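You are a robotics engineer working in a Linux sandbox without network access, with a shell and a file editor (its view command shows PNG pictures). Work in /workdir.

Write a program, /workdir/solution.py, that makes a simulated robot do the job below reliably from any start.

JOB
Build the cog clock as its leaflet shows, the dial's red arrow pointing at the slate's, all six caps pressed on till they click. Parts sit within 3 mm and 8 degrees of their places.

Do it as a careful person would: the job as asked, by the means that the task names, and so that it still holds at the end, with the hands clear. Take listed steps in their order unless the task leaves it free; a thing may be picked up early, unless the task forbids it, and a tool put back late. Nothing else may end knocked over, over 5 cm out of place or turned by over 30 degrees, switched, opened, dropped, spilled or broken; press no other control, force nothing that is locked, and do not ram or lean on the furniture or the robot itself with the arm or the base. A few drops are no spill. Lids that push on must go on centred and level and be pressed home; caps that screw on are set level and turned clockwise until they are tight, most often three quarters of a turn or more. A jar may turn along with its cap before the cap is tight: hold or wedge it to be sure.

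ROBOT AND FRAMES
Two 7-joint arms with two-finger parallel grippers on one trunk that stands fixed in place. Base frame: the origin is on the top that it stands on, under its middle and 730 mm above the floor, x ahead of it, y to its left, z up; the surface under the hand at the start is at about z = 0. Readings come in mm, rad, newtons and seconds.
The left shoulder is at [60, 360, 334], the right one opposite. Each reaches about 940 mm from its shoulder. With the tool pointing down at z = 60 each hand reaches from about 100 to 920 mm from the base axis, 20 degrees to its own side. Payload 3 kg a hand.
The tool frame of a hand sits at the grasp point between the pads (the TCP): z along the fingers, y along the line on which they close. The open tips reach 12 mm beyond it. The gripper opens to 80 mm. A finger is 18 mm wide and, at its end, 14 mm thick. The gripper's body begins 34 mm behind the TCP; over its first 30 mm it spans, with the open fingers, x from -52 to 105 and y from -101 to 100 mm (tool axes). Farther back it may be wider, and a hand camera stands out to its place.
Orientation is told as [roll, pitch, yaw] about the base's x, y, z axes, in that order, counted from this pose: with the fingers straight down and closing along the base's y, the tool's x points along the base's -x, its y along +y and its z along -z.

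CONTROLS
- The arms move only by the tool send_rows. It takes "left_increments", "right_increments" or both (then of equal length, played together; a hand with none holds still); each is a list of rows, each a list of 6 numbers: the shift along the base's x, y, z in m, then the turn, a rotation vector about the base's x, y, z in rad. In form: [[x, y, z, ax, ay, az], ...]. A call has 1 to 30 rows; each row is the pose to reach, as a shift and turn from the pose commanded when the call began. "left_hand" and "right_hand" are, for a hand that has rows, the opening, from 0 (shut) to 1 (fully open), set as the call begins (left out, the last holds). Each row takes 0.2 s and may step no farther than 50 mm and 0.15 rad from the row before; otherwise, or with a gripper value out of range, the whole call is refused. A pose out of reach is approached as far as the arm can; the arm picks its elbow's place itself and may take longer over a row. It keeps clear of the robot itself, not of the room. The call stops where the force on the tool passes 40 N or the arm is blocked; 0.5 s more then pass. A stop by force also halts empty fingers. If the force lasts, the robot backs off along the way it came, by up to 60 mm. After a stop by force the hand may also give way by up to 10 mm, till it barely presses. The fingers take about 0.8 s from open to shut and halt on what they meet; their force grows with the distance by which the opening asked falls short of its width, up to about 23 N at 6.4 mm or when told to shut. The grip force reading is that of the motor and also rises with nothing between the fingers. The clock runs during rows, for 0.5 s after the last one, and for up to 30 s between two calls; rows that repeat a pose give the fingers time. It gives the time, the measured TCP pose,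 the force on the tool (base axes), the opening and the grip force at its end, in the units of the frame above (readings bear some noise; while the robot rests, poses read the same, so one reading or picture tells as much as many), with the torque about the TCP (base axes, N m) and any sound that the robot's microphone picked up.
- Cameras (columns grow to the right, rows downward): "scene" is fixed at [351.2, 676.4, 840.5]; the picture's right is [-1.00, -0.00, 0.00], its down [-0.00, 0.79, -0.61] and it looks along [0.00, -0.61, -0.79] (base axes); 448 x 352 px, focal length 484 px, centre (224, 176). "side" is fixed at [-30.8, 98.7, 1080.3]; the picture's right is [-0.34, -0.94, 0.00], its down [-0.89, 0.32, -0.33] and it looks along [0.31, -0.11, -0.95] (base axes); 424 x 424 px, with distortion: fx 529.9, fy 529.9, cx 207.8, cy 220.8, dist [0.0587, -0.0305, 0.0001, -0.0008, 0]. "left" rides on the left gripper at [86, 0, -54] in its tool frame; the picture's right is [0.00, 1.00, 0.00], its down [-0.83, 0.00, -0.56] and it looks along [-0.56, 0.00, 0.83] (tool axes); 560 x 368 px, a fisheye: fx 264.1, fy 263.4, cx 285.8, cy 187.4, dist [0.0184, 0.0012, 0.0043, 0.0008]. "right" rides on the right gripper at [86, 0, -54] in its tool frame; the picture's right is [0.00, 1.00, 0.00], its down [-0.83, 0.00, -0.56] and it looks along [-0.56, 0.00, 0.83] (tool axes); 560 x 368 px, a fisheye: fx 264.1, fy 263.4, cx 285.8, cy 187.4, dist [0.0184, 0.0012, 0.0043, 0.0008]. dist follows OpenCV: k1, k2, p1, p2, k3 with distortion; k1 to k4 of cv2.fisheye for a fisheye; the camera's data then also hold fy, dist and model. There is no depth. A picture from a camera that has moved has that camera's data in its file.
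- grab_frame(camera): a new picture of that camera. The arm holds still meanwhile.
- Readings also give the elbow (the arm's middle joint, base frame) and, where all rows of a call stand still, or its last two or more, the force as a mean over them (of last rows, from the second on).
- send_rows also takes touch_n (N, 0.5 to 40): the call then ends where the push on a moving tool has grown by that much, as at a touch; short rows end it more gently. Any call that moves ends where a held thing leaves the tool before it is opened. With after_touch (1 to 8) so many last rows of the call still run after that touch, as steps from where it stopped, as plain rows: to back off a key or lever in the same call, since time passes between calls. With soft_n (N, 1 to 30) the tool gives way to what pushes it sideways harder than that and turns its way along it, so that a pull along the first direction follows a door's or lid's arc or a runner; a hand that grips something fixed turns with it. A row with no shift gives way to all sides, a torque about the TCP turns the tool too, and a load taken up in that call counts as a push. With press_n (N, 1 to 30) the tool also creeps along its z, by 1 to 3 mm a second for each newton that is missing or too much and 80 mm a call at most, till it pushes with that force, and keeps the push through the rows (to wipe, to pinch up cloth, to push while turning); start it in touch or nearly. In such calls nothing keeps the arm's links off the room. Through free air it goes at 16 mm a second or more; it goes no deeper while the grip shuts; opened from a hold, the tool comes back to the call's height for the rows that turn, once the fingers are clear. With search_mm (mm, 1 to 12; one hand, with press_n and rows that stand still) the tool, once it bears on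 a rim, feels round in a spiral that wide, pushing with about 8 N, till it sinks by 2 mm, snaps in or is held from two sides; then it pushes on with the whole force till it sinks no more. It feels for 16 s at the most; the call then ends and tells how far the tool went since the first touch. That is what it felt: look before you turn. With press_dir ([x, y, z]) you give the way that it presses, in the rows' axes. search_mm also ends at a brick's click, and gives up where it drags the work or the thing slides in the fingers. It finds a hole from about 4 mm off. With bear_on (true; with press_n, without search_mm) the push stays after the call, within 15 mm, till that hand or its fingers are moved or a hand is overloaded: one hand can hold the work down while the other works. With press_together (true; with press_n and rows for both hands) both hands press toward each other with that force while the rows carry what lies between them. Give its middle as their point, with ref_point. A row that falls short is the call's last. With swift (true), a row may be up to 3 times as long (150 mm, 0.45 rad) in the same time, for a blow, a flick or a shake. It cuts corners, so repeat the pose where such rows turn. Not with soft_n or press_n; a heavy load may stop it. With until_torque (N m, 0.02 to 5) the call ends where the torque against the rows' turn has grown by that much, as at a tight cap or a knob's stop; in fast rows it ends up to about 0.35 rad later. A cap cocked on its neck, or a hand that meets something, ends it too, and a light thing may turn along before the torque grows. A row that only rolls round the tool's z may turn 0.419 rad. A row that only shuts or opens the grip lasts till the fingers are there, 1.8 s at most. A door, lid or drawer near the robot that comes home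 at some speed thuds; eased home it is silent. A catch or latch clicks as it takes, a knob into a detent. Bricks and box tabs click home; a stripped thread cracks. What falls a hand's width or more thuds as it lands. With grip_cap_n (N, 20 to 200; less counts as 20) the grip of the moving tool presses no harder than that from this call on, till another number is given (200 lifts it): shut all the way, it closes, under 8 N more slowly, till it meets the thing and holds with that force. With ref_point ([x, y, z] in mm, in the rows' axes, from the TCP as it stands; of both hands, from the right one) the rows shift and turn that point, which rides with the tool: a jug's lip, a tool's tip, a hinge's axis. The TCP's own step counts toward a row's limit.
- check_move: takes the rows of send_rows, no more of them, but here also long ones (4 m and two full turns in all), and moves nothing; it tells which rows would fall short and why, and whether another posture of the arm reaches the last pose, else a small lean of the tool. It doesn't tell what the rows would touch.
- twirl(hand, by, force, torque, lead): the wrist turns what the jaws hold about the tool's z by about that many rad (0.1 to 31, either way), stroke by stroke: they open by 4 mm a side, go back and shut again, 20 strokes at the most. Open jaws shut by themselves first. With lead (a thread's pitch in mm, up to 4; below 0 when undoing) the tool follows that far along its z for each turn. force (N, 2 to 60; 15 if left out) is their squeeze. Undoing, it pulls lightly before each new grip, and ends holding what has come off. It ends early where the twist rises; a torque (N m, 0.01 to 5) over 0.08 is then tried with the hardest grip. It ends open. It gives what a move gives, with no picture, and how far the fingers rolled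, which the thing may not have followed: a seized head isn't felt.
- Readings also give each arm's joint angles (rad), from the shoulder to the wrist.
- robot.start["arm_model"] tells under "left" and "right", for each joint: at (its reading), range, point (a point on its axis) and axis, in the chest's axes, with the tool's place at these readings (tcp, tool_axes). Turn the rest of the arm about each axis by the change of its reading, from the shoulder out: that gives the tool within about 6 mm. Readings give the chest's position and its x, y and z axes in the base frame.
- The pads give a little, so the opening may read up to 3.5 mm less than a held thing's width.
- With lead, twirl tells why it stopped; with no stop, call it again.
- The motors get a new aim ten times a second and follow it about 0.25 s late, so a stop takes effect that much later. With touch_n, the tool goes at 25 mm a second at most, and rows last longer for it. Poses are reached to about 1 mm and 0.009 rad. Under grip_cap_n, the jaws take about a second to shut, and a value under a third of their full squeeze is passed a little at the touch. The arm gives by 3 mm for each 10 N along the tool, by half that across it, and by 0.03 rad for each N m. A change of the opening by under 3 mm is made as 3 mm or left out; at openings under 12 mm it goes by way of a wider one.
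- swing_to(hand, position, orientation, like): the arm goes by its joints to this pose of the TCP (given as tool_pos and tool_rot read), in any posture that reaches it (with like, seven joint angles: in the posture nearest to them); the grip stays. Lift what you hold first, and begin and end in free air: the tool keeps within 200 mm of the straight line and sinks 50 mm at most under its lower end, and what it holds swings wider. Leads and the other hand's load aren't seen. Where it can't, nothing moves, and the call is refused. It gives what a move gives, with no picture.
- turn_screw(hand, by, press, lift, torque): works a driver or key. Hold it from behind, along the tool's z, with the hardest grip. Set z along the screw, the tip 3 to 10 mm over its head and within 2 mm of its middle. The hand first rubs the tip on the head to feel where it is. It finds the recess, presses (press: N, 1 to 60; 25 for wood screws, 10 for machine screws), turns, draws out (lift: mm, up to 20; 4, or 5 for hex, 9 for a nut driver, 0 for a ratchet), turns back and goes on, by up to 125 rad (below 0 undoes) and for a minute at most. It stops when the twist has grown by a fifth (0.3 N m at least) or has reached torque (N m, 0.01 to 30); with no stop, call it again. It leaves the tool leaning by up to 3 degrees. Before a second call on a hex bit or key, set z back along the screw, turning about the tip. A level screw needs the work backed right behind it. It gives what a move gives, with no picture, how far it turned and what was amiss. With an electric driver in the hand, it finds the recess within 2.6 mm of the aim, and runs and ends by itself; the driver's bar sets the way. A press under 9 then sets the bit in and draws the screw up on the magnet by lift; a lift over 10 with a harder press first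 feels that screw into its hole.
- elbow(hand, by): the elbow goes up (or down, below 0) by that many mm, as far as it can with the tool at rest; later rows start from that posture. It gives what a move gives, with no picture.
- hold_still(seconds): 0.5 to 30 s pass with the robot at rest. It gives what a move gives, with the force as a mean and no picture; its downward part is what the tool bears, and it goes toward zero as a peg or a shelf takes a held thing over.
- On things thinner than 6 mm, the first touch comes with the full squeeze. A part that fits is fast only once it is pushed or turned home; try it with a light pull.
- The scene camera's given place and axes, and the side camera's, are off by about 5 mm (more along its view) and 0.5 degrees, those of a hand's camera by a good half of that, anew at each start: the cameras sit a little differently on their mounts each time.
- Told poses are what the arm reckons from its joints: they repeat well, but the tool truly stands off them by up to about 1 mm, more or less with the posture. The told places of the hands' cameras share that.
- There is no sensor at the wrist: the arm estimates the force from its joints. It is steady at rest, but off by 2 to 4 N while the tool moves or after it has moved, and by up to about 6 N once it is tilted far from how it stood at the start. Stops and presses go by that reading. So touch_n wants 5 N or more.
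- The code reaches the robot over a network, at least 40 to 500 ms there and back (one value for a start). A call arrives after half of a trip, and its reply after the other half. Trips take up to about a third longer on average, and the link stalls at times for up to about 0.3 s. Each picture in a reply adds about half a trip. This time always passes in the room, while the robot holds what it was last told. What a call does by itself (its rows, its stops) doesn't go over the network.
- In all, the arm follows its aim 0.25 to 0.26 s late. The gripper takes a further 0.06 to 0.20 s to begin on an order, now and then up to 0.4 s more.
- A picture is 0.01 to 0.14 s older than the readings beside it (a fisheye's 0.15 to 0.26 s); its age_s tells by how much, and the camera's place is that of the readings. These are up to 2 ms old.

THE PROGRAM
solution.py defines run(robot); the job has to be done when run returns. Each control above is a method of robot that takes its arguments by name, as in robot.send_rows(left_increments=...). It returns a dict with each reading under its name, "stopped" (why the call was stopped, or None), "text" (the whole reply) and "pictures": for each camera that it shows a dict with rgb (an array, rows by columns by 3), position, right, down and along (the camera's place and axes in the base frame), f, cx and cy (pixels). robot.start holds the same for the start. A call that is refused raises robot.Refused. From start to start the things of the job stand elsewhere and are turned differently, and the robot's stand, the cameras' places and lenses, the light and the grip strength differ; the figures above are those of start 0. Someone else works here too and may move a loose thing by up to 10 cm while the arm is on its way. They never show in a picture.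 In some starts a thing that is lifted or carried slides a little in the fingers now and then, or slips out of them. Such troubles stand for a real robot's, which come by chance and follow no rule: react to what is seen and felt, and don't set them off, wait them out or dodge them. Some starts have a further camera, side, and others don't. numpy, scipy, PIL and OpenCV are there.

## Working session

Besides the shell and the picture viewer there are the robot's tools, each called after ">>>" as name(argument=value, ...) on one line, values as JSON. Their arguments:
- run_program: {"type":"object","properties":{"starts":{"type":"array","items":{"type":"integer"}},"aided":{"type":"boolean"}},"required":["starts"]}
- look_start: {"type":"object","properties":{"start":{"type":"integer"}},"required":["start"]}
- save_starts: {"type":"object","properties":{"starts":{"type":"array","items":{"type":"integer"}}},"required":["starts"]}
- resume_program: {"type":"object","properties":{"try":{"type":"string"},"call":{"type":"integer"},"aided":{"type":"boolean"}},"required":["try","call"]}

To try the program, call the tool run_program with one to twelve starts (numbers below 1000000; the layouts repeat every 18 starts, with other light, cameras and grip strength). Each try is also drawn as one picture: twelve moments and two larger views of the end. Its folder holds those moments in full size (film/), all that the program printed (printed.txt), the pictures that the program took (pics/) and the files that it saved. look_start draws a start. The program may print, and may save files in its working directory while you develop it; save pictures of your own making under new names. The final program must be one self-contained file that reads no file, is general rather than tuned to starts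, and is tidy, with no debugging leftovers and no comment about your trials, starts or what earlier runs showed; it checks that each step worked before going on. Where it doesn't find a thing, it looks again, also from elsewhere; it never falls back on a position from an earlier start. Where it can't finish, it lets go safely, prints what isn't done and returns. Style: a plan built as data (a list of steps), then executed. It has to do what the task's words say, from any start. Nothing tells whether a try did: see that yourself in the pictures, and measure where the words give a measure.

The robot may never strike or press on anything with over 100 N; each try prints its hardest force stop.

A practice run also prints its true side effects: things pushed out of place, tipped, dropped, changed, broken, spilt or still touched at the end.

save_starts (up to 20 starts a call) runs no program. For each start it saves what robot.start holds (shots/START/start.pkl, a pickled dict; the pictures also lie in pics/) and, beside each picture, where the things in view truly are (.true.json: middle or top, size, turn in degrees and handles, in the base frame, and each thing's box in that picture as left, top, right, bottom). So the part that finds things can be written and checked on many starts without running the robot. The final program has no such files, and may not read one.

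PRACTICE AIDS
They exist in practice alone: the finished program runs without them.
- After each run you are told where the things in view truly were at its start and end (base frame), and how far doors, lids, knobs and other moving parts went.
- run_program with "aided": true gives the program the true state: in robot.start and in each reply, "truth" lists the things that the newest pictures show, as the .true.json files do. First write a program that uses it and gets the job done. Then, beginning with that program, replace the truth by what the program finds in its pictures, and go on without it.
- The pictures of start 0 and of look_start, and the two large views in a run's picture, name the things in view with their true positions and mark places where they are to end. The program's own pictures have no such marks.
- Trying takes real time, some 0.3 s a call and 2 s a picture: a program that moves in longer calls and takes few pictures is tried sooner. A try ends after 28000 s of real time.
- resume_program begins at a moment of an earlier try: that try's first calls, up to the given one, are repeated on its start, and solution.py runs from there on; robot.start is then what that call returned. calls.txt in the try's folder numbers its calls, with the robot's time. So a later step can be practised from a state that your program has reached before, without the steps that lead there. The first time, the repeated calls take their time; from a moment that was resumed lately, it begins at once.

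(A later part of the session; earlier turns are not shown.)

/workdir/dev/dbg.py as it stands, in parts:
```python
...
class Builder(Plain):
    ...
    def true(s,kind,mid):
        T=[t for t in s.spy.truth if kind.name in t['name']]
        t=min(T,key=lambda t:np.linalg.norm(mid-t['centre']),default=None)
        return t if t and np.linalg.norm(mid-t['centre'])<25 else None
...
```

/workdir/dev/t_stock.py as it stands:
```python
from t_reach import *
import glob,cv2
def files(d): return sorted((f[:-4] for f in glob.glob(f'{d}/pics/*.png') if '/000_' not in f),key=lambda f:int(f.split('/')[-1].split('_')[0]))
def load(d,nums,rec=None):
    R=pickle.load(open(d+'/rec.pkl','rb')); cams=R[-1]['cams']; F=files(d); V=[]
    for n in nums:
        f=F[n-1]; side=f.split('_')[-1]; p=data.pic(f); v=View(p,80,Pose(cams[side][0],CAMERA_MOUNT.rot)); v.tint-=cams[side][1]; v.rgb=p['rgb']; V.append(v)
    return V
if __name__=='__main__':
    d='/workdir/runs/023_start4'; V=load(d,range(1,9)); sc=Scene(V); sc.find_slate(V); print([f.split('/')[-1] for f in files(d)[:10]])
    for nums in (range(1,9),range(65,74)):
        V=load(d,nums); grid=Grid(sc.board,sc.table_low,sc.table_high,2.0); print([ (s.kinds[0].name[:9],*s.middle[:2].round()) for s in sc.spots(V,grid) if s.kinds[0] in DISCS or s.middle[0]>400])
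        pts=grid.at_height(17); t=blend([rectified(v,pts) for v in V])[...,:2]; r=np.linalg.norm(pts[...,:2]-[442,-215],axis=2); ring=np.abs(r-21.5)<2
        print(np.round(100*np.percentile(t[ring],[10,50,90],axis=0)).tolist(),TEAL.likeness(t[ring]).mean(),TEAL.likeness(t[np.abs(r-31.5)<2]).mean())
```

```bash
cd /workdir; cat dev/src/50_scene.py dev/src/75_handler.py
```

```text
# ---------------------------------------------------------------- finding things

LEAFLET_LEAN, LEAFLET_TOP = 63.0, 270.0
POST = [(solid, Pose()) for solid in [Shape().prism(circle(52, 12), 0, 60).solids[0],
                                      Solid.box([-130, -34, 60], [78, 34, 145]), Solid.box([-28, -28, 60], [28, 28, 600])]]
PEDESTALS = [(Shape().prism(outline, 0, top).solids[0], Pose([60, y, 0])) for y in (360, -360) for outline, top in [
    (circle(70, 12), 420), ([(-160, -62), (5, -94), (25, -60), (25, 60), (5, 94), (-160, 62)], 22),
    ([(-150, -58), (0, -70), (0, 70), (-150, 58)], 120)]]
ROBOT_BLOCKERS = POST + PEDESTALS


class Grid:
    """A level raster of cells about a pose."""

    def __init__(self, frame, low, high, cell):
        self.frame, self.cell = frame, cell
        self.xs, self.ys = (np.arange(a, b, cell) for a, b in zip(low, high))
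        self.points = frame @ np.dstack([*np.meshgrid(self.xs, self.ys, indexing="ij"), np.zeros((len(self.xs), len(self.ys)))])

    def at_height(self, z):
        return self.points * [1, 1, 0] + np.multiply.outer(z, Z)

    def near(self, point, radius):
        return np.linalg.norm((self.points - point)[..., :2], axis=-1) < radius


def rectified(view, points):
    """The tint and light that a view shows at points, and a weight that grows with its sharpness there."""
    pixels, offset = view.project(points), view.pose.pos - points
    sharpness = np.maximum(2e4 * offset[..., 2] / np.linalg.norm(offset, axis=-1) ** 3, 0)
    seen = (sample(np.float32(view.unhidden()), pixels) > 0.99) & view.in_frame(pixels)
    return sample(np.float32(np.dstack([view.tint, view.light])), pixels), seen * sharpness ** 4


def blend(layers):
    """The weighted mean of layers of values; 0 where none has weight."""
    total = sum(weight for _, weight in layers)[..., None] + 1e-20
    return sum(np.atleast_3d(values) * weight[..., None] for values, weight in layers) / total


def standing_out(colours, usable, step):
    """How each cell differs from those around it. Edges that run along the raster, as the board's do, don't count."""
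    known, contrasts = np.where(usable[..., None], colours, np.float32(np.nan)), []
    for axis in (0, 1):
        row = np.sort(np.stack([np.roll(known, k * step, axis) for k in range(-5, 6)], axis=-1))
        middle = np.maximum(np.isfinite(row).sum(axis=-1, keepdims=True) - 1, 0) // 2
        change = np.nan_to_num(known - np.take_along_axis(row, middle, -1)[..., 0])
        contrasts.append(np.dstack([change[..., :2] / 0.085, change[..., 2] / np.where(change[..., 2] > 0, 0.25, 0.7)]))
    first = np.linalg.norm(contrasts[0], axis=2) < np.linalg.norm(contrasts[1], axis=2)
    return np.clip(np.where(first[..., None], *contrasts), -3, 3)


def rim_match(kind, tint, usable, cell):
    """For each cell of a raster: how well the rim of a wheel or dial around it shows, with none of its colour beyond."""
    size = int(55 / cell)
    r = cell * np.hypot(*np.ogrid[-size:size + 1, -size:size + 1]) - kind.reach
    ring, halo = np.abs(r + 5) < 2, np.abs(r - 5) < 2
    kernel = np.float32(ring / ring.sum() - 0.8 * halo / halo.sum())
    return np.max([cv2.filter2D(np.float32(usable * colour.likeness(tint)), -1, kernel) for colour in kind.faces], axis=0)


def arrow_redness(slate, views):
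    """How red the views show the reddest spot about where the arrow of a slate at this pose would be."""
    points = Grid(slate, (-14, 58), (15, 80), 1.0).points
    return cv2.blur(np.float32(blend([rectified(view, points) for view in views])[..., 0]), (5, 5)).max()


def largest(mask):
    _, labels, stats, _ = cv2.connectedComponentsWithStats(np.uint8(mask))
    return labels == 1 + stats[1:, cv2.CC_STAT_AREA].argmax() if len(stats) > 1 else mask


def rectangle_distance(pose, half, points):
    """How far points lie outside a level rectangle; below 0 inside it."""
    beyond = np.abs((pose.inv @ points)[..., :2]) - half
    return np.linalg.norm(np.maximum(beyond, 0), axis=-1) + np.minimum(beyond.max(axis=-1), 0)


@dataclass(eq=False)
class Spot:
    """Something that has not been seen from close by: the kinds that it may be, the room it takes, and how far off it may lie."""
    kinds: list
    middle: np.ndarray
    hull: np.ndarray
    weight: float
    spread: int = 10


@dataclass(eq=False)
class Part:
    """A part whose kind and pose are known."""
    kind: Kind
    pose: Pose
    weight = 1.0

    @property
    def kinds(self):
        return [self.kind]

    @property
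    def middle(self):
        return self.pose @ self.kind.core

    @property
    def hull(self):
        return self.pose @ self.kind.hull

    @property
    def overturned(self):
        """Whether it is a wheel or dial that stands on its hub."""
        return self.kind in DISCS and self.pose.tilt > 90

    def carried(self, by):
        return Part(self.kind, by @ self.pose)

    def head_up(self):
        """A spacer is alike at both ends, so the upper one counts as its head."""
        flipped = self.kind.family == "spacer" and self.pose.tilt > 90
        return Part(self.kind, self.pose.turned(turn(self.pose.rot[:, 0], 180), self.middle)) if flipped else self


class Scene:
    """What is known of the board, the slate, the surroundings and the parts."""

    def __init__(self, views):
        self.loose, self.seated, self.slate, self.stale = [], [], None, False
        self.find_board(views)
        self.find_surroundings(views)

    @property
    def built(self):
        return [part.carried(self.slate) for part in self.seated]

    def unseated(self, kinds):
        return [kind for kind in kinds if sum(part.kind is kind for part in self.seated) < kind.count]

    def find_board(self, views):
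        grid = Grid(Pose(), (-100, -800), (800, 800), 2.5)
        layers = [rectified(view, grid.at_height(BOARD_TOP)) for view in views]
        share = blend([(np.linalg.norm(colours[..., :2], axis=2) < 0.09, weight) for colours, weight in layers])
        mask = largest(cv2.morphologyEx(np.uint8(share[..., 0] > 0.5), cv2.MORPH_OPEN, np.ones((7, 7))))
        if mask.sum() * grid.cell ** 2 < 5e4:
            raise Trouble("the board is not in sight")
        centre, size, degrees = cv2.minAreaRect(np.float32(grid.points[mask][:, :2]))
        self.board, self.board_half = Pose([*centre, BOARD_TOP], turn(Z, wrap(degrees, 90))), np.sort(size) / 2
        for axis, sign in [(0, -1), (0, 1), (1, -1), (1, 1)] * 2:
            self.fit_board_side(views, axis, sign)
        beside = (self.board_distance(grid.points) > 15) & (self.board_distance(grid.points) < 70)
        self.table_tint = np.median(blend(layers)[beside & (sum(weight for _, weight in layers) > 0)][:, :2], axis=0)

    def fit_board_side(self, views, axis, sign):
        out, side = sign * np.eye(3)[axis], Shape(6.0)
        middle, along = out * self.board_half[axis], np.eye(3)[1 - axis] * self.board_half[1 - axis]
        side.edge(middle - along, middle + along, Z, out, Shape.SMOOTH)
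        ways = freedom([10 * self.board.rot @ out], [2 * Z][axis:])
        moved = self.board.inv @ Fit(side, self.board, views, ways, ROBOT_BLOCKERS).refine(6, 4, 3).pose
        outward = (moved @ middle - middle) @ out
        self.board = self.board @ Pose(out * outward / 2, turn(Z, moved.yaw / 2))
        self.board_half[axis] += outward / 2

    def find_surroundings(self, views):
        """Measures how far the table reaches to each side, and where the leaflet stands behind the board."""
        grid = Grid(self.board, (-520, -760), (420, 760), 3.0)
        table = np.zeros(grid.points.shape[:2], bool)
        for view in views:
            green = (np.linalg.norm(view.tint - self.table_tint, axis=2) < 0.08) & view.unhidden()
            pixels = view.project(grid.at_height(0))
            table |= (sample(np.float32(green), pixels) > 0.9) & view.in_frame(pixels)
        table = cv2.morphologyEx(np.uint8(table), cv2.MORPH_OPEN, np.ones((3, 3))) > 0
        across = grid.ys[table[np.abs(grid.xs) < self.board_half[0]].mean(axis=0) > 0.3]
        along = grid.xs[table[:, np.abs(grid.ys) < self.board_half[1]].mean(axis=1) > 0.15]
        self.table_low, self.table_high = np.array([along.min(), across.min()]), np.array([along.max(), across.max()])
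        behind = grid.xs - self.board_half[0]
        hidden = table[(behind > 75) & (behind < 120)].mean(axis=0) < 0.2
        covered = largest(hidden[None] & (np.abs(grid.ys) < self.board_half[1] + 60))[0]
        feet = (table[:, covered] * np.where(behind < 75, grid.xs, 0)[:, None]).max(axis=0) + grid.cell
        slope, foot = siegelslopes(np.maximum(feet, self.board_half[0]), grid.ys[covered])
        self.leaflet = self.board @ Pose([foot, 0, -BOARD_TOP], turn(Z, -np.degrees(np.arctan(slope))))
        self.leaflet_span = grid.ys[covered].min(), grid.ys[covered].max()

    def board_distance(self, points):
        return rectangle_distance(self.board, self.board_half, points)

    def ground(self, points, margin=0.0):
        """The height of the table, the board, the slate or a seated wheel under points."""
        height = np.where(self.board_distance(points) < margin, BOARD_TOP, 0.0)
        if self.slate is not None:
            height[rectangle_distance(self.slate, SLATE_HALF, points) < margin] = SLATE_TOP
        for kind, foot in [(part.kind, self.slate @ part.pose.pos) for part in self.seated if part.kind in DISCS]:
            over = np.linalg.norm((points - foot)[..., :2], axis=-1) < kind.reach + margin
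            height[over] = np.maximum(height[over], foot[2] + DISC)
        return height

    def expect(self, part, spread=10):
        """Notes that a part should have come to rest under the place where it was last."""
        drop = Z * (self.ground(part.middle[None])[0] - part.hull[:, 2].min())
        self.loose.append(Spot([part.kind], part.middle + drop, part.hull + drop, 2.0, spread))

    def blockers(self):
        """What may hide the edges of a part."""
        found = [(Solid.box([*-self.board_half + 1, -BOARD_TOP], [*self.board_half - 1, -1]), self.board), *ROBOT_BLOCKERS]
        if self.slate is not None:
            found.append((Solid.box([*-SLATE_HALF + 3, -12], [*SLATE_HALF - 3, -1]), self.slate))
        return found + [(solid, part.pose) for part in self.built for solid in part.kind.shape.solids]

    def find_slate(self, views):
        """Finds the slate anywhere on the board. Tells whether it was found."""
        grid = Grid(self.board, -self.board_half - 160, self.board_half + 160, 3.0)
        layers = [rectified(view, grid.at_height(SLATE_TOP)) for view in views]
        bluish = [(np.where((colours[..., 1] > 0.05) & (colours[..., 0] < -0.1), 1, -1), weight) for colours, weight in layers]
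        image = np.float32(blend(bluish)[..., 0])
        patch, tries = Grid(Pose(), (-150, -150), (151, 151), grid.cell), []
        for degrees in range(0, 180, 3):
            distance = rectangle_distance(Pose(rot=turn(Z, degrees)), SLATE_HALF, patch.points)
            score = cv2.filter2D(image, -1, np.float32(-np.sign(distance) * (distance > -25) * (distance < 12)))
            tries.append((score.max(), degrees, grid.at_height(SLATE_TOP).reshape(-1, 3)[score.argmax()]))
        _, degrees, centre = max(tries, key=lambda t: t[0])
        poses = [Pose(centre, self.board.rot @ turn(Z, degrees + half)) for half in (0, 180)]
        merits = [arrow_redness(pose, views) + (self.slate is not None and pose.near(self.slate, 300, 90)) for pose in poses]
        fit = Fit(SLATE, poses[np.argmax(merits)], views, FLAT, play=1).refine(8, 6, 4, 3, 3).judge()
        if fit.share > 0.28:
            self.slate = fit.pose
        return fit.share > 0.28

    def open_ground(self, points):
        """Which points lie on the table or the board, clear of the slate, the leaflet and the robot."""
        local, paper = (self.board.inv @ points)[..., :2], self.leaflet.inv @ points
        clear = np.all((local > self.table_low + 8) & (local < self.table_high - 8), axis=-1)
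        beside = np.maximum(self.leaflet_span[0] - paper[..., 1], paper[..., 1] - self.leaflet_span[1])
        clear &= (paper[..., 0] < -3) | (beside > 10 + paper[..., 0])
        clear &= rectangle_distance(self.slate, SLATE_HALF, points) > 3
        for solid, pose in ROBOT_BLOCKERS:
            clear &= solid.distance(pose.inv @ points) > 2
        return clear

    def spots(self, views, grid):
        """Places in the grid where something lies, each with the kinds of part that it may be."""
        points = grid.at_height(self.ground(grid.points) + 5)
        free, found = self.open_ground(points), []
        layers = [rectified(view, points) for view in views]
        tint = blend(layers)[..., :2]
        for kind in sorted(self.unseated(DISCS), key=lambda kind: -rim_match(kind, tint, free, grid.cell).max()):
            match = rim_match(kind, tint, free, grid.cell)
            centre = points.reshape(-1, 3)[match.argmax()]
            if match.max() > 0.3:
                found.append(Spot([kind], centre, kind.hull + centre - 5 * Z, 1.0))
                free &= ~grid.near(centre, kind.reach + 8)
        step = round(8 / grid.cell)
        contrast = blend([(standing_out(colours, free & (weight > 0), step), weight) for colours, weight in layers])
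        strength = np.linalg.norm(contrast, axis=2) * free
        count, labels = cv2.connectedComponents(np.uint8(strength > 0.8))
        for label in range(1, count):
            blob = labels == label
            if blob.sum() * grid.cell ** 2 > 40 and strength[blob].max() > 1.1:
                core = blob & (strength >= np.median(strength[blob]))
                ruled_out = BLACK if contrast[core][:, 2].mean() > -0.3 else PEARL
                likeness = [kind.colour.likeness(tint[core]).mean() * (kind.colour is not ruled_out) for kind in SMALL]
                if max(likeness) > 0.15:
                    kinds, cells = [kind for kind, like in zip(SMALL, likeness) if like > 0.7 * max(likeness)], points[blob]
                    hull = np.vstack([cells[::2] + Z * (z - 5) for z in np.arange(max(kind.height for kind in kinds), 0, -8)])
                    weight = max(likeness) * min(1, len(cells) * grid.cell ** 2 / 150)
                    found.append(Spot(kinds, points[core].mean(axis=0), hull, weight))
        return found


# ---------------------------------------------------------------- finding, taking and putting down


class Handler(Robot):
    """Finds loose parts, takes them up and puts them down elsewhere."""

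    def __init__(self, robot):
        super().__init__(robot)
        self.pushed_from, self.missed_at = [], []

    def take_stock(self):
        views = self.survey()
        self.scene = scene = self.scene or Scene(views)
        if not scene.find_slate(views) and not scene.slate:
            self.scene = None
            raise Trouble("the slate is not in sight")
        scene.stale = False
        on_slate = [thing for thing in scene.loose if rectangle_distance(scene.slate, SLATE_HALF, thing.middle) < 0]
        scene.loose = on_slate + scene.spots(views, Grid(scene.board, scene.table_low, scene.table_high, 2.0))

    def examine(self, spot, kinds):
        """Looks at a spot from two sides, and notes the part that is there or that none is."""
        first = self.close_look(spot.middle)
        views = [first, self.close_look(spot.middle, [first])]
        part = recognise(self.scene, kinds, spot, views)
        self.scene.loose.remove(spot)
        if part:
            apart = [np.linalg.norm((part.hull - thing.middle)[:, :2], axis=1).min() > 4 for thing in self.scene.loose]
            self.scene.loose = [*compress(self.scene.loose, apart), part]
        return part

    def find(self, kind):
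        """A part of this kind: among what is known, after a new survey, at every other spot, or on the slate."""
        for round_ in range(4):
            if not self.scene or self.scene.stale or round_ in (1, 2):
                self.take_stock()
            for x, y in product((-78, 0, 78), (-42, 42)) if round_ == 3 else ():
                self.scene.expect(Part(kind, self.scene.slate @ Pose([x, y, 0])), spread=42)
            near = self.busy.aim.pos if self.busy else self.scene.slate.pos
            likeliest = sorted(self.scene.loose, key=lambda thing: np.linalg.norm(thing.middle - near) - 1000 * thing.weight)
            for thing in sorted(likeliest, key=lambda thing: isinstance(thing, Spot)):
                if thing in self.scene.loose and (kind in thing.kinds or round_ == 2):
                    part = thing if isinstance(thing, Part) else self.examine(thing, list(dict.fromkeys([kind, *thing.kinds])))
                    if part and part.kind is kind:
                        return part
        raise Stuck(f"no {kind.name} is to be found")

    def grasps_to_shift(self, part, grips):
        """Options of taking the part by these grips so that it can be put down elsewhere.

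        Where the hand can't get over a small part, the fingers open wide, and one of them sweeps it to the middle.
        """
        def plan(poses, _arm):
            for pose in poses:
                opening = opening_for(part, pose)
                if (room.clear_way(way_in(pose), opening, 1) and solids_gap(ROBOT_BLOCKERS, pose @ hand_points(opening)).min() > 2
                        and all(rest.gap([pose], narrower) > 1 for narrower in range(OPENING, opening, 13))):
                    return way_in(pose)
            return None

        room, rest = Room(self.scene, part), Room(self.scene, ignored=part)
        hemmed_in = part.kind in SMALL and solids_gap(ROBOT_BLOCKERS, part.middle) < 120
        for choices in filter(None, grips(room, part, 5 if hemmed_in else 15)):
            for offset in OFFSETS if hemmed_in else [0]:
                ranked = sorted(choices, key=lambda choice: choice[0] + bool(offset) * choice[1].pos[2])[:10]
                sweep = offset * ranked[0][1].rot[:, 1]
                poses = [pose.shifted(sweep) for _, pose in ranked if not (offset and topples(pose, part))]
                if poses and rest.can_slide(part, sweep):
                    yield ranked[0][0] + 5 * abs(offset) ** 0.5, poses[0], partial(plan, poses)

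    def take(self, part, options):
        """Takes the part up by the best of the options. Returns the arm that holds it, or None if none will do."""
        arm, way = self.go_to_best(list(options), self.arms)
        if not arm:
            return None
        kind, scene, opening = part.kind, self.scene, opening_for(part, way[-1])
        arm.grip(opening)
        fit = part_fit(kind, part.pose, [arm.look()], freedom([3 * X, 3 * Y], [2 * Z]), scene.blockers(), play=0)
        fit.seek(4).refine(3, 2, 2).judge()
        self.debug_take(arm, part, fit)
        scene.loose.remove(part)
        scene.loose.append(spot := Spot([kind], part.middle, part.hull, 2.0))
        if fit.share > 0.25:
            part = Part(kind, fit.pose)
        elif all(np.linalg.norm(place - part.middle) > 5 for place in self.missed_at[-1:]):
            self.missed_at.append(part.middle)
            raise Trouble(f"the {kind.name} does not show where it was")
        way = [pose.shifted((part.middle - spot.middle) * (X + Y)) for pose in way]
        arm.move(way[:1])
        if not any(arm.move(way[-1:], stride=4, touch_n=8) or arm.pose.near(way[-1], 1.5, 3) for _ in range(2)):
            arm.move(way[:1])
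            raise Trouble(f"the fingers met something on their way to the {kind.name}")
        arm.grip(0)
        held = part.carried(arm.pose.inv)
        across = arm.opening > 35 if part.overturned else abs(arm.opening - 2 * kind.hub + 1) < 2
        if not across and (arm.opening < SHUT or abs(held.pose.axis[1]) < 0.1 or kind in DISCS):
            arm.grip(opening)
            arm.move(way[:1])
            raise Trouble(f"the fingers did not close squarely on the {kind.name}")
        scene.loose.remove(spot)
        squared = swing(held.pose.axis, held.pose.axis * (X + Z if across else Y))
        arm.load = Part(kind, held.pose.turned(squared, held.middle).shifted(-held.middle * Y))
        tops = [top[2] for top in scene.slate @ list(PINS.values()) if np.linalg.norm((top - part.middle)[:2]) < kind.reach]
        arm.lift(arm.aim.pos[2] + max([25, *(top + 10 - part.pose.pos[2] for top in tops)]))
        return arm

    def free_places(self, kind, near):
        """Points on level ground with room around them for a part and for the fingers, as (cost, point)."""
        scene = self.scene
        points = Grid(scene.board, scene.table_low, scene.table_high, 20.0).points.reshape(-1, 3)
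        points[:, 2] = scene.ground(points)
        around = points[:, None] + np.c_[circle(kind.reach + 30, 12), np.zeros(12)]
        points = points[np.all(scene.open_ground(around) & (scene.ground(around) == around[..., 2]), axis=1)]
        things = self.room().points
        space = np.array([np.linalg.norm((things - point)[:, :2], axis=1).min() for point in points]) - kind.reach
        awkward = np.max([280 - points[:, 0], points[:, 0] - 500, 260 - solids_gap(PEDESTALS, points), 0 * space], axis=0)
        costs = 0.02 * np.linalg.norm(points - near, axis=1) + 0.5 * np.maximum(60 - space, 0) + 0.2 * awkward
        return [(costs[i], points[i]) for i in np.argsort(costs)[:40] if space[i] > 15]

    def put_aside(self, arm):
        """Puts the load down at a free place, upright if it can be."""
        def plan(end, _arm):
            return room.clear_way([end.shifted(25 * Z), end], opening, 1) if room.arm_gap(arm, end) > 8 else None

        room, load, opening = self.room(), arm.load, round(min(arm.opening + 20, 80))
        places = self.free_places(load.kind, arm.aim.pos)
        for _, tool in set_downs(load)[:2]:
            ends = [(cost, Pose(point, turn(Z, yaw)) @ tool) for (cost, point), yaw in product(places, range(0, 360, 30))]
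            if way := self.go_to_best([(cost, end, partial(plan, end)) for cost, end in ends], [arm])[1]:
                break
        else:
            raise Trouble(f"there is no place to put the {load.kind.name} down")
        arm.sink(way[-1].pos[2] - 0.5, 7, 2.5)
        part = load.carried(arm.pose)
        self.scene.expect(part, spread=12 if part.pose.tilt < 45 else 30)
        arm.let_go(opening)
        arm.move([way_in(arm.aim.shifted(10 * Z), max(35, load.kind.reach + 15))[0]], stride=12)

    def shift(self, part):
        """Puts the part at a free place. Tells whether a hand could get at it."""
        for grips in [rim_holds] if part.overturned else [steady_holds] if part.kind in DISCS else [steady_holds, pinches]:
            if arm := self.take(part, self.grasps_to_shift(part, grips)):
                self.put_aside(arm)
                return True
        return False

    def push(self, part):
        """Pushes a small part out of a tight place, by a stroke not yet tried. Tells whether a hand could get behind it."""
        def plan(start, end, _arm):
            clear = room.clear_way(way_in(start), 0, 0.5) and rest.clear_way(in_steps(start, [end], 10, 90), 0, 0.5)
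            return clear and [way_in(start)[0], start, end]

        room, rest = Room(self.scene, part), Room(self.scene, ignored=part)
        options = [(cost, start, partial(plan, start, end)) for cost, start, end in strokes(rest, part)
                   if not any(start.near(earlier, 6, 20) for earlier in self.pushed_from)]
        arm, way = self.go_to_best(options, self.arms)
        if arm:
            above, start, end = way
            self.pushed_from.append(start)
            arm.grip(0)
            if arm.move([start], stride=4, touch_n=8) or arm.pose.near(start, 1.5, 3):
                arm.move([end], stride=4, touch_n=12)
            self.scene.loose.remove(part)
            self.scene.expect(part.carried(Pose((arm.pose.pos - start.pos) * (X + Y))), spread=25)
            arm.move([arm.aim.shifted(above.pos - start.pos)], stride=12)
        return bool(arm)

    def make_room(self, part):
        """Clears away the nearest neighbour of the part that a hand can get at."""
        def distance(thing):
            return np.linalg.norm(thing.hull - part.middle, axis=1).min()

        for thing in sorted(self.scene.loose, key=distance):
            if thing is not part and thing in self.scene.loose and distance(thing) < 140:
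                neighbour = thing if isinstance(thing, Part) else self.examine(thing, thing.kinds)
                if not neighbour or self.shift(neighbour):
                    return
        raise Stuck(f"no hand can get at the {part.kind.name}")
```

```bash
cd /workdir; grep -n -E "STEP|examine|stock|aside|FAIL|dropped|thud|slip|lost" runs/038_start318/log.txt | cut -c1-200 | head -80; head -20 runs/038_start318/log.txt | cut -c1-220
```

```text
1:STEP 4 big steel wheel lower right t 6 cpu 1
2: stock 36 17 slate [364.5, -100.5, 24.0] -89.8
3: examine 50 p11 [547.5, -425.3, 5.0] 10 -> ('big steel wheel', [550.5, -424.3, 12.3], 'tilt 11') 3s
12:STEP 76 big brass wheel upper left t 103 cpu 12
13: examine 95 p16 [526.8, 212.7, 5.0] 10 -> ('big brass wheel', [529.5, 213.1, 15.3], 'tilt 15') 3s
21:STEP 115 tall spacer centre t 156 cpu 17
22: examine 126 p21 [303.3, 154.2, 17.0] 10 -> ('tall spacer', [302.8, 151.9, 27.0], 'tilt 0') 1s
31:STEP 145 middle spacer upper right t 198 cpu 20
32: examine 156 p26 [263.6, 196.6, 17.0] 10 -> ('middle spacer', [263.0, 195.0, 22.0], 'tilt 0') 1s
40:STEP 175 short spacer left t 238 cpu 22
41: examine 190 p31 [310.0, 47.7, 17.0] 10 -> ('short spacer', [310.1, 47.0, 17.0], 'tilt 0') 4s
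49:STEP 212 short spacer right t 289 cpu 27
50: examine 232 p36 [216.6, -72.5, 17.0] 10 -> ('hour hand', [216.5, -76.3, 16.5], 'tilt 0') 3s
51: examine 246 p38 [235.4, -131.3, 17.0] 10 -> ('minute hand', [231.0, -135.3, 16.5], 'tilt 0') 4s
52: examine 266 p40 [254.8, 259.1, 17.0] 10 -> ('short spacer', [254.9, 259.4, 17.0], 'tilt 0') 4s
60:STEP 295 teal wheel right t 399 cpu 40
61: examine 310 p45 [481.3, -283.4, 17.0] 10 -> ('teal wheel', [482.2, -282.1, 18.0], 'tilt 0') 2s
69:STEP 333 copper wheel left t 450 cpu 43
70: examine 348 p50 [397.0, 72.5, 17.0] 10 -> ('copper wheel', [395.3, 76.4, 18.0], 'tilt 0') 2s
78:STEP 368 small brass wheel upper right t 497 cpu 46
79: examine 387 p55 [374.9, 152.5, 17.0] 10 -> ('small brass wheel', [373.8, 152.1, 18.0], 'tilt 0') 2s
90:STEP 420 cap lower right t 566 cpu 50
91: examine 431 p61 [250.5, 107.4, 17.0] 10 -> ('cap', [251.2, 106.5, 18.0], 'tilt 0') 1s
101:STEP 459 cap upper left t 620 cpu 53
102: examine 479 p66 [200.2, -190.4, 17.0] 10 -> ('cap', [201.6, -192.4, 18.0], 'tilt 0') 2s
112:STEP 516 cap left t 693 cpu 57
113: examine 531 p71 [105.4, 34.1, 5.0] 10 -> ('cap', [106.2, 34.4, 6.0], 'tilt 0') 2s
129:STEP 563 cap right t 753 cpu 60
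130: examine 578 p76 [132.9, 106.4, 5.0] 10 -> ('cap', [133.1, 106.3, 6.0], 'tilt 0') 1s
145:STEP 614 cap upper right t 825 cpu 63
146: examine 633 p82 [175.7, -260.3, 5.0] 10 -> ('cap', [175.9, -260.1, 8.2], 'tilt 87') 2s
149: aside 652 [431.5, -393.5, 20.0] tilt 90
150: examine 663 p85 [431.5, -393.5, 20.0] 30 -> ('cap', [431.8, -395.2, 20.0], 'tilt 90') 2s
153: aside 680 [451.7, -373.0, 20.9] tilt 26
154: examine 691 p88 [451.7, -373.0, 20.9] 12 -> ('cap', [452.2, -376.0, 18.0], 'tilt 0') 2s
164:STEP 721 dial centre t 971 cpu 77
165: examine 732 p93 [321.4, -369.5, 17.0] 10 -> ('dial', [322.2, -369.3, 19.2], 'tilt 0') 3s
173:STEP 763 hour hand centre t 1028 cpu 83
181:STEP 787 minute hand centre t 1060 cpu 85
189:STEP 814 cap centre t 1099 cpu 86
190: stock 857 1 slate [365.0, -102.7, 24.0] -89.7
191: examine 877 p113 [554.9, 118.7, 5.0] 10 -> None 2s
192: stock 920 1 slate [364.9, -102.6, 24.0] -89.8
193: examine 933 p124 [453.4, -163.0, 17.0] 10 -> None 2s
194: examine 947 p126 [407.2, -180.5, 43.0] 42 -> None 24s
195: examine 957 p128 [406.9, -102.5, 63.0] 42 -> None 14s
196: examine 971 p130 [323.2, -180.8, 33.0] 42 -> None 21s
197: examine 977 p132 [322.9, -102.8, 63.0] 42 -> None 10s
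198: examine 991 p134 [406.6, -24.5, 33.0] 42 -> None 23s
199: examine 1005 p136 [322.6, -24.8, 43.0] 42 -> None 14s
200:FAILED no cap is to be found
STEP 4 big steel wheel lower right t 6 cpu 1
 stock 36 17 slate [364.5, -100.5, 24.0] -89.8
 examine 50 p11 [547.5, -425.3, 5.0] 10 -> ('big steel wheel', [550.5, -424.3, 12.3], 'tilt 11') 3s
 take 62 big steel wheel 72 ('right', 15.0, 'hub', [0.3, -0.0, 12.6], 'tilt', 11, 'yaw', -121, 'j', [0.4, 0.0, 2.3]) p12 sh0.56 d[-0.5, -0.5] 1s
  load 67 p13 firm sh0.59 net178 d[0.8, -0.0, 0.1] r[-0.1, 0.2] tilt 0 | -52
  slate sh0.84 d[-1.0, -0.3, 1.9] yaw -89.7 tilt 0.3
  entry 70 True nudge,brink (0, 0) [-0.2, 0.1] at [1.0, 0.3] depth 6.3 right
  # 71 send_rows {'touch_n': 12} [329.1, -167.3, 53.8] F [1.8, 1.7, -0.2] w 15.0 touch 
  seated 75 -0.6 
  slate sh0.93 d[-0.1, -0.2, 1.0] yaw -89.7 tilt 0.3
  confirm 76 p14 sh0.61 d[-0.2, -0.4, -1.0] dyaw -4.7 tilt 0
STEP 76 big brass wheel upper left t 103 cpu 12
 examine 95 p16 [526.8, 212.7, 5.0] 10 -> ('big brass wheel', [529.5, 213.1, 15.3], 'tilt 15') 3s
 take 103 big brass wheel 72 ('left', 15.4, 'hub', [-0.2, 0.0, 10.8], 'tilt', 14, 'yaw', -76, 'j', [0.5, 0.1, 2.2]) p17 sh0.60 d[-0.1, 0.2] 1s
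  load 108 p18 firm sh0.57 net163 d[0.6, -0.1, -0.1] r[-0.1, -0.6] tilt 0 | -47
  slate sh0.91 d[1.3, -0.2, -0.5] yaw -90.2 tilt 0.2
  entry 110 True nudge,brink (0, 0) [-0.0, -0.2] at [-0.1, -0.3] depth 3.9 left
  seated 114 -0.2 
  slate sh0.86 d[0.0, -0.4, -0.6] yaw -90.2 tilt 0.1
  confirm 115 p19 sh0.82 d[0.2, -0.4, -0.8] dyaw -0.6 tilt 0
```

View /workdir/runs/038_start318/film.png

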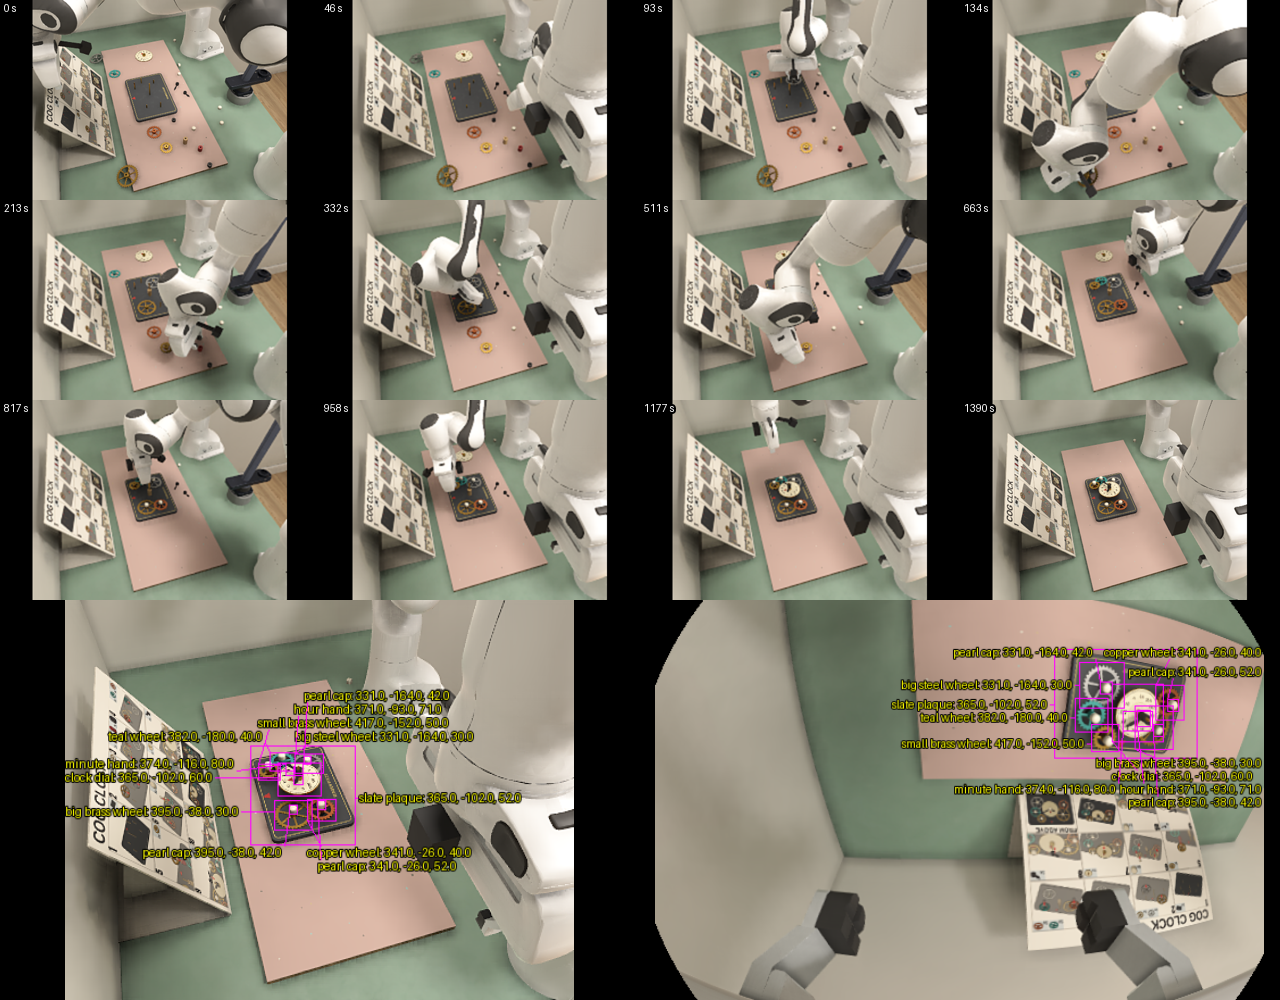

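```bash
cd /workdir; ls runs/038_start318/film; ls -d runs/*start12 ; grep -n -E "examine.*cap" runs/026_start12/log.txt | cut -c1-160; ls shots | head -50; python - <<'E'
import json,glob
for f in sorted(glob.glob('shots/12/pics/*.true.json')):
    d=json.load(open(f))
    print(f)
    for t in (d if isinstance(d,list) else d.get('things',d)):
        if 'cap' in str(t.get('name','')): print('  ',t)
E
```

```text
00_0s.png
01_46s.png
02_93s.png
03_134s.png
04_213s.png
05_332s.png
06_511s.png
07_663s.png
08_817s.png
09_958s.png
10_1177s.png
11_1390s.png
runs/010_start12
runs/015_start12
runs/026_start12
100: examine 450 p63 [250.8, 107.6, 17.0] 10 -> ('cap', [251.7, 107.9, 18.0], 'e[0.8, 0.9, 0.0] tilt 0/0 ey 0.0') 1s
111: examine 503 p68 [196.4, -191.7, 17.0] 10 -> ('cap', [202.4, -191.1, 18.0], 'e[0.5, -0.1, 0.0] tilt 0/0 ey 0.0') 2s
121: examine 554 p73 [133.0, 107.1, 5.0] 10 -> ('cap', [133.7, 108.5, 6.0], 'tilt 0') 2s
132: examine 597 p78 [105.2, 34.9, 5.0] 10 -> ('cap', [107.1, 36.7, 6.0], 'e[1.1, 1.8, 0.0] tilt 0/0 ey 0.0') 2s
137: examine 628 p81 [290.8, 107.2, 18.0] 12 -> ('cap', [291.5, 107.3, 18.0], 'e[0.6, 1.3, 0.0] tilt 0/0 ey 0.0') 1s
148: examine 673 p86 [174.0, -260.2, 5.0] 10 -> ('cap', [177.1, -259.6, 8.5], 'tilt 88') 2s
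152: examine 697 p89 [289.6, -552.7, 8.0] 12 -> ('cap', [290.1, -552.9, 8.0], 'tilt 90') 1s
157: examine 717 p92 [289.4, -552.7, 8.9] 12 -> ('cap', [293.8, -553.6, 6.0], 'tilt 0') 1s
198: examine 917 p119 [132.8, -447.8, 5.0] 10 -> ('cap', [132.1, -454.9, 6.0], 'tilt 0') 2s
202: examine 948 p122 [290.5, -392.9, 18.1] 12 -> ('cap', [290.8, -392.5, 18.0], 'tilt 0') 2s
0
1
10
11
12
13
14
15
16
17
2
3
4
5
6
7
8
9
shots/12/pics/000_left.true.json
   {'name': 'pearl cap', 'centre': [106.0, 35.0, 6.0], 'size': [16.0, 16.0, 12.0], 'yaw': 135.0, 'tilt': 0, 'foot_top_z': [0.0, 12.0]}
   {'name': 'pearl cap', 'centre': [202.0, -191.0, 18.0], 'size': [16.0, 16.0, 12.0], 'yaw': -88.0, 'tilt': 0, 'foot_top_z': [12.0, 24.0]}
   {'name': 'pearl cap', 'centre': [251.0, 107.0, 18.0], 'size': [16.0, 16.0, 12.0], 'yaw': 84.0, 'tilt': 0, 'foot_top_z': [12.0, 24.0], 'box': [372, -109, 392, -93]}
shots/12/pics/000_right.true.json
   {'name': 'pearl cap', 'centre': [106.0, 35.0, 6.0], 'size': [16.0, 16.0, 12.0], 'yaw': 135.0, 'tilt': 0, 'foot_top_z': [0.0, 12.0], 'box': [532, -55, 539, -46]}
   {'name': 'pearl cap', 'centre': [202.0, -191.0, 18.0], 'size': [16.0, 16.0, 12.0], 'yaw': -88.0, 'tilt': 0, 'foot_top_z': [12.0, 24.0], 'box': [410, -50, 431, -32]}
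   {'name': 'pearl cap', 'centre': [251.0, 107.0, 18.0], 'size': [16.0, 16.0, 12.0], 'yaw': 84.0, 'tilt': 0, 'foot_top_z': [12.0, 24.0], 'box': [552, 34, 566, 52]}
shots/12/pics/000_scene.true.json
   {'name': 'pearl cap', 'centre': [106.0, 35.0, 6.0], 'size': [16.0, 16.0, 12.0], 'yaw': 135.0, 'tilt': 0, 'foot_top_z': [0.0, 12.0]}
   {'name': 'pearl cap', 'centre': [202.0, -191.0, 18.0], 'size': [16.0, 16.0, 12.0], 'yaw': -88.0, 'tilt': 0, 'foot_top_z': [12.0, 24.0], 'box': [322, 183, 328, 189]}
   {'name': 'pearl cap', 'centre': [251.0, 107.0, 18.0], 'size': [16.0, 16.0, 12.0], 'yaw': 84.0, 'tilt': 0, 'foot_top_z': [12.0, 24.0], 'box': [265, 253, 273, 262]}
shots/12/pics/000_side.true.json
   {'name': 'pearl cap', 'centre': [106.0, 35.0, 6.0], 'size': [16.0, 16.0, 12.0], 'yaw': 135.0, 'tilt': 0, 'foot_top_z': [0.0, 12.0], 'box': [302, 242, 310, 250]}
   {'name': 'pearl cap', 'centre': [202.0, -191.0, 18.0], 'size': [16.0, 16.0, 12.0], 'yaw': -88.0, 'tilt': 0, 'foot_top_z': [12.0, 24.0], 'box': [249, 169, 256, 176]}
   {'name': 'pearl cap', 'centre': [251.0, 107.0, 18.0], 'size': [16.0, 16.0, 12.0], 'yaw': 84.0, 'tilt': 0, 'foot_top_z': [12.0, 24.0], 'box': [247, 271, 254, 280]}
```

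```bash
cd /workdir; cat dev/src/70_robot.py; cat dev/pics.py; cat dev/t_dial.py
```

```text
# ---------------------------------------------------------------- moving about

# Where each camera goes to survey the table: its position, and the tool's yaw and pitch.
SURVEY = {"left": [((420, 280, 330), 0, 34), ((420, 20, 300), 0, 34), ((330, 60, 260), -46, 26), ((190, 150, 330), -90, 34)],
          "right": [((420, -330, 330), 0, 34), ((420, -90, 300), 0, 34), ((330, -100, 260), 46, 26), ((220, -170, 320), 90, 34),
                    ((220, 100, 300), 90, 26)]}

# Where a thing may lie in the tool's frame for a close look, as (cost, place).
CLOSE_BY = [(0, (10, 0, 62)), (8, (60, 0, 80)), (20, (40, 0, 135))]


class Robot:
    """Both arms, with the scene that they work in."""

    def __init__(self, robot):
        self.arms = [Arm(robot, side) for side in SIDES]
        self.scene = self.busy = None

    def room(self):
        return Room(self.scene) if self.scene else None

    def glide(self, arm, goal, then):
        """Goes to the goal by a low way."""
        for way in low_ways(arm, self.room(), goal, then):
            if arm.reaches([*way, goal, *then]):
                arm.follow(way[:1], way, [goal])
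                return True
        return False

    def fly(self, arm, goal, then, tight=False):
        """Goes up, swings across by the joints, which also sets the elbow right, and goes down to the goal."""
        room = self.room()
        rise, top = next(ways_up(arm, room, goal, arm.linkage.solve([goal])[0][0]) if room else iter(()), (None, None))
        if not rise:
            return False
        down, across = [*rise[::-1], goal], arm.linkage.poses(between(arm.posture, top))
        if tight and not arm.reaches([*across, *down, *then]) and arm.reaches(across):
            return False
        if not (up := next((way for way, _ in islice(ways_up(arm, room, arm.aim, arm.posture), 6) if arm.reaches(way)), None)):
            return False
        arm.follow(up)
        postures = between(arm.posture, top)
        direct = within_reach(arm, room, postures) and room.passable(arm, arm.linkage.poses(postures))
        aloft = (direct or arm.swing_to(GATES[arm.side], tries=25)) and arm.swing_to(down[0], top, tries=3)
        if aloft and arm.reaches([*down, *then]):
            arm.retreat = rise if tight else []
            arm.follow(down[:-1], [goal])
            return True
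        return False

    def travel(self, arm, goal, then=()):
        """Takes the hand to the goal, if there is a way there and on through the later poses. Tells whether there was."""
        if self.busy is not arm:
            self.park()
            self.busy = arm
            arm.swing_to(GATES[arm.side])
        if retreat := [pose for pose in arm.retreat if pose.pos[2] > arm.aim.pos[2]]:
            arm.move(retreat)
        arm.retreat, ends = [], [goal, *then]
        if body_gaps(arm, ends, arm.linkage.solve(ends)[0]).min() < 12:
            return self.fly(arm, goal, then, tight=True)
        low = arm.load or arm.aim.near(goal, 90, 30)
        return any(go(arm, goal, then) for go in ((self.glide, self.fly) if low else (self.fly, self.glide)))

    def park(self):
        """Takes the busy arm out of the other's way."""
        if arm := self.busy:
            if not self.travel(arm, GATES[arm.side]):
                arm.lift(ALOFT)
                arm.swing_to(GATES[arm.side], tries=25)
            if not arm.swing_to(PARKED[arm.side]):
                raise Trouble(f"the {arm.side} arm finds no way back")
            self.busy = None

    def draw_back(self):
        """Brings the open hands up and away from wherever they stood."""
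        for arm in self.arms:
            x, y, z = arm.pose.pos
            arm.move([Pose([min(x, 450), y, max(z, 330)], arm.pose.rot)], **{arm.side + "_hand": 1})
            arm.swing_to(PARKED[arm.side])

    def go_to_best(self, options, arms):
        """Starts on the cheapest option that an arm can follow, and returns the arm and the option's poses.

        An option is (cost, pose, plan): the pose is about where it ends, and plan(arm) gives its poses or None.
        """
        room, ends, ranked = self.room(), [pose for _, pose, _ in options], []
        for arm in arms if options else ():
            detour = [0.03 * arm.aim.gap(end)[1] if arm is self.busy else 8 for end in ends]
            astray = [0.05 * max(0, 100 - SIDES[arm.side] * end.pos[1]) for end in ends]
            costs = strain(arm, room, ends) + detour + astray + [cost for cost, _, _ in options]
            ranked += [(cost, plan, arm) for cost, (_, _, plan) in zip(costs, options) if np.isfinite(cost)]
        ranked.sort(key=lambda entry: entry[0])
        if ranked:
            least, _, first = ranked[0]
            ranked.sort(key=lambda entry: ((entry[0] - least) // 30, entry[2] is not first))
        plans = ((arm, plan(arm)) for _, plan, arm in ranked)
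        sound = ((arm, poses) for arm, poses in plans
                 if poses and np.isfinite(strain(arm, room, [*poses, poses[-1].shifted(25 * Z)])).all())
        for arm, poses in islice(sound, 100):
            if self.travel(arm, poses[0], poses[1:]):
                return arm, poses
        return None, None

    def survey(self):
        """Pictures of the whole table."""
        views = []
        for arm in self.arms:
            own = []
            for position, yaw, pitch in SURVEY[arm.side]:
                if self.travel(arm, looking(np.array(position), tool_rot(yaw, pitch), CAMERA_MOUNT.pos)):
                    own.append(arm.look())
            if own and not self.scene:
                arm.board_tint = commonest_tint(np.vstack([view.board_tint() for view in own]))
                for view in own:
                    view.tint -= arm.board_tint
            views += own
        return views

    def close_look(self, point, earlier=()):
        """A picture of the point from close by, and from another side than the earlier ones."""
        room, blockers, options = self.room(), self.scene.blockers(), []
        around = point + np.c_[circle(9, 6), [-3] * 6]
        for yaw, pitch, (cost, at) in product(range(0, 360, 20), (0, 25, 48), CLOSE_BY):
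            pose = looking(point, tool_rot(yaw, pitch), at)
            eye = pose @ CAMERA_MOUNT.pos
            alike = sum(max(0, 50 - angle(eye - point, view.pose.pos - point)) for view in earlier)
            hidden = sum(solid.hides(frame.inv @ around, frame.inv @ eye).mean() for solid, frame in blockers[:10])
            options.append((cost + 0.15 * pitch + alike + 40 * hidden, pose, partial(room.clear_way, [pose], 80, 10)))
        arm, _ = self.go_to_best(options, self.arms)
        if not arm:
            raise Trouble("no hand can look there")
        if arm.opening < 60:
            arm.grip(80)
        return arm.look()


import sys,cv2,numpy as np,glob
# pics.py dir n n n ... : contact sheet of the program's pictures (rotated so that the fingers are at the top)
d=sys.argv[1]; ims=[]
for n in sys.argv[2:]:
    f=sorted((f for f in glob.glob(f'{d}/pics/*.png') if '/000_' not in f),key=lambda f:int(f.split('/')[-1].split('_')[0]))[int(n)-1]; im=cv2.imread(f); im=(255*(im/255.)**0.75).astype(np.uint8)
    cv2.putText(im,f.split('/')[-1],(4,16),0,0.5,(0,255,255),1,cv2.LINE_AA); ims.append(im)
c=min(3,len(ims))
while len(ims)%c: ims.append(ims[0]*0)
cv2.imwrite('/workdir/view/a.png',np.vstack([np.hstack(ims[i:i+c]) for i in range(0,len(ims),c)]))
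from t_stock import *
for d in ('034_start16','034_start14'):
    d='/workdir/runs/'+d; V=load(d,range(1,10)); sc=Scene(V); sc.find_slate(V)
    for nums in (range(1,10),range(19,28)):
        V=load(d,nums); grid=Grid(sc.board,sc.table_low,sc.table_high,2.0)
        pts=grid.at_height(sc.ground(grid.points)+5); tint=blend([rectified(v,pts) for v in V])[...,:2]; free=sc.open_ground(pts)
        print({k.name[:9]:round(float(rim_match(k,tint,free,2.0).max()),2) for k in DISCS})
        print([ (s.kinds[0].name[:9],*s.middle[:2].round().tolist()) for s in sc.spots(V,grid) if s.kinds[0] in DISCS])
```

```bash
cd /workdir; cat dev/t_stock.py | head -50; python dev/pics.py runs/038_start318 5 6 7 8 9 107 108 109 110
```

```text
from t_reach import *
import glob,cv2
def files(d): return sorted((f[:-4] for f in glob.glob(f'{d}/pics/*.png') if '/000_' not in f),key=lambda f:int(f.split('/')[-1].split('_')[0]))
def load(d,nums,rec=None):
    R=pickle.load(open(d+'/rec.pkl','rb')); cams=R[-1]['cams']; F=files(d); V=[]
    for n in nums:
        f=F[n-1]; side=f.split('_')[-1]; p=data.pic(f); v=View(p,80,Pose(cams[side][0],CAMERA_MOUNT.rot)); v.tint-=cams[side][1]; v.rgb=p['rgb']; V.append(v)
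    return V
if __name__=='__main__':
    d='/workdir/runs/023_start4'; V=load(d,range(1,9)); sc=Scene(V); sc.find_slate(V); print([f.split('/')[-1] for f in files(d)[:10]])
    for nums in (range(1,9),range(65,74)):
        V=load(d,nums); grid=Grid(sc.board,sc.table_low,sc.table_high,2.0); print([ (s.kinds[0].name[:9],*s.middle[:2].round()) for s in sc.spots(V,grid) if s.kinds[0] in DISCS or s.middle[0]>400])
        pts=grid.at_height(17); t=blend([rectified(v,pts) for v in V])[...,:2]; r=np.linalg.norm(pts[...,:2]-[442,-215],axis=2); ring=np.abs(r-21.5)<2
        print(np.round(100*np.percentile(t[ring],[10,50,90],axis=0)).tolist(),TEAL.likeness(t[ring]).mean(),TEAL.likeness(t[np.abs(r-31.5)<2]).mean())
```

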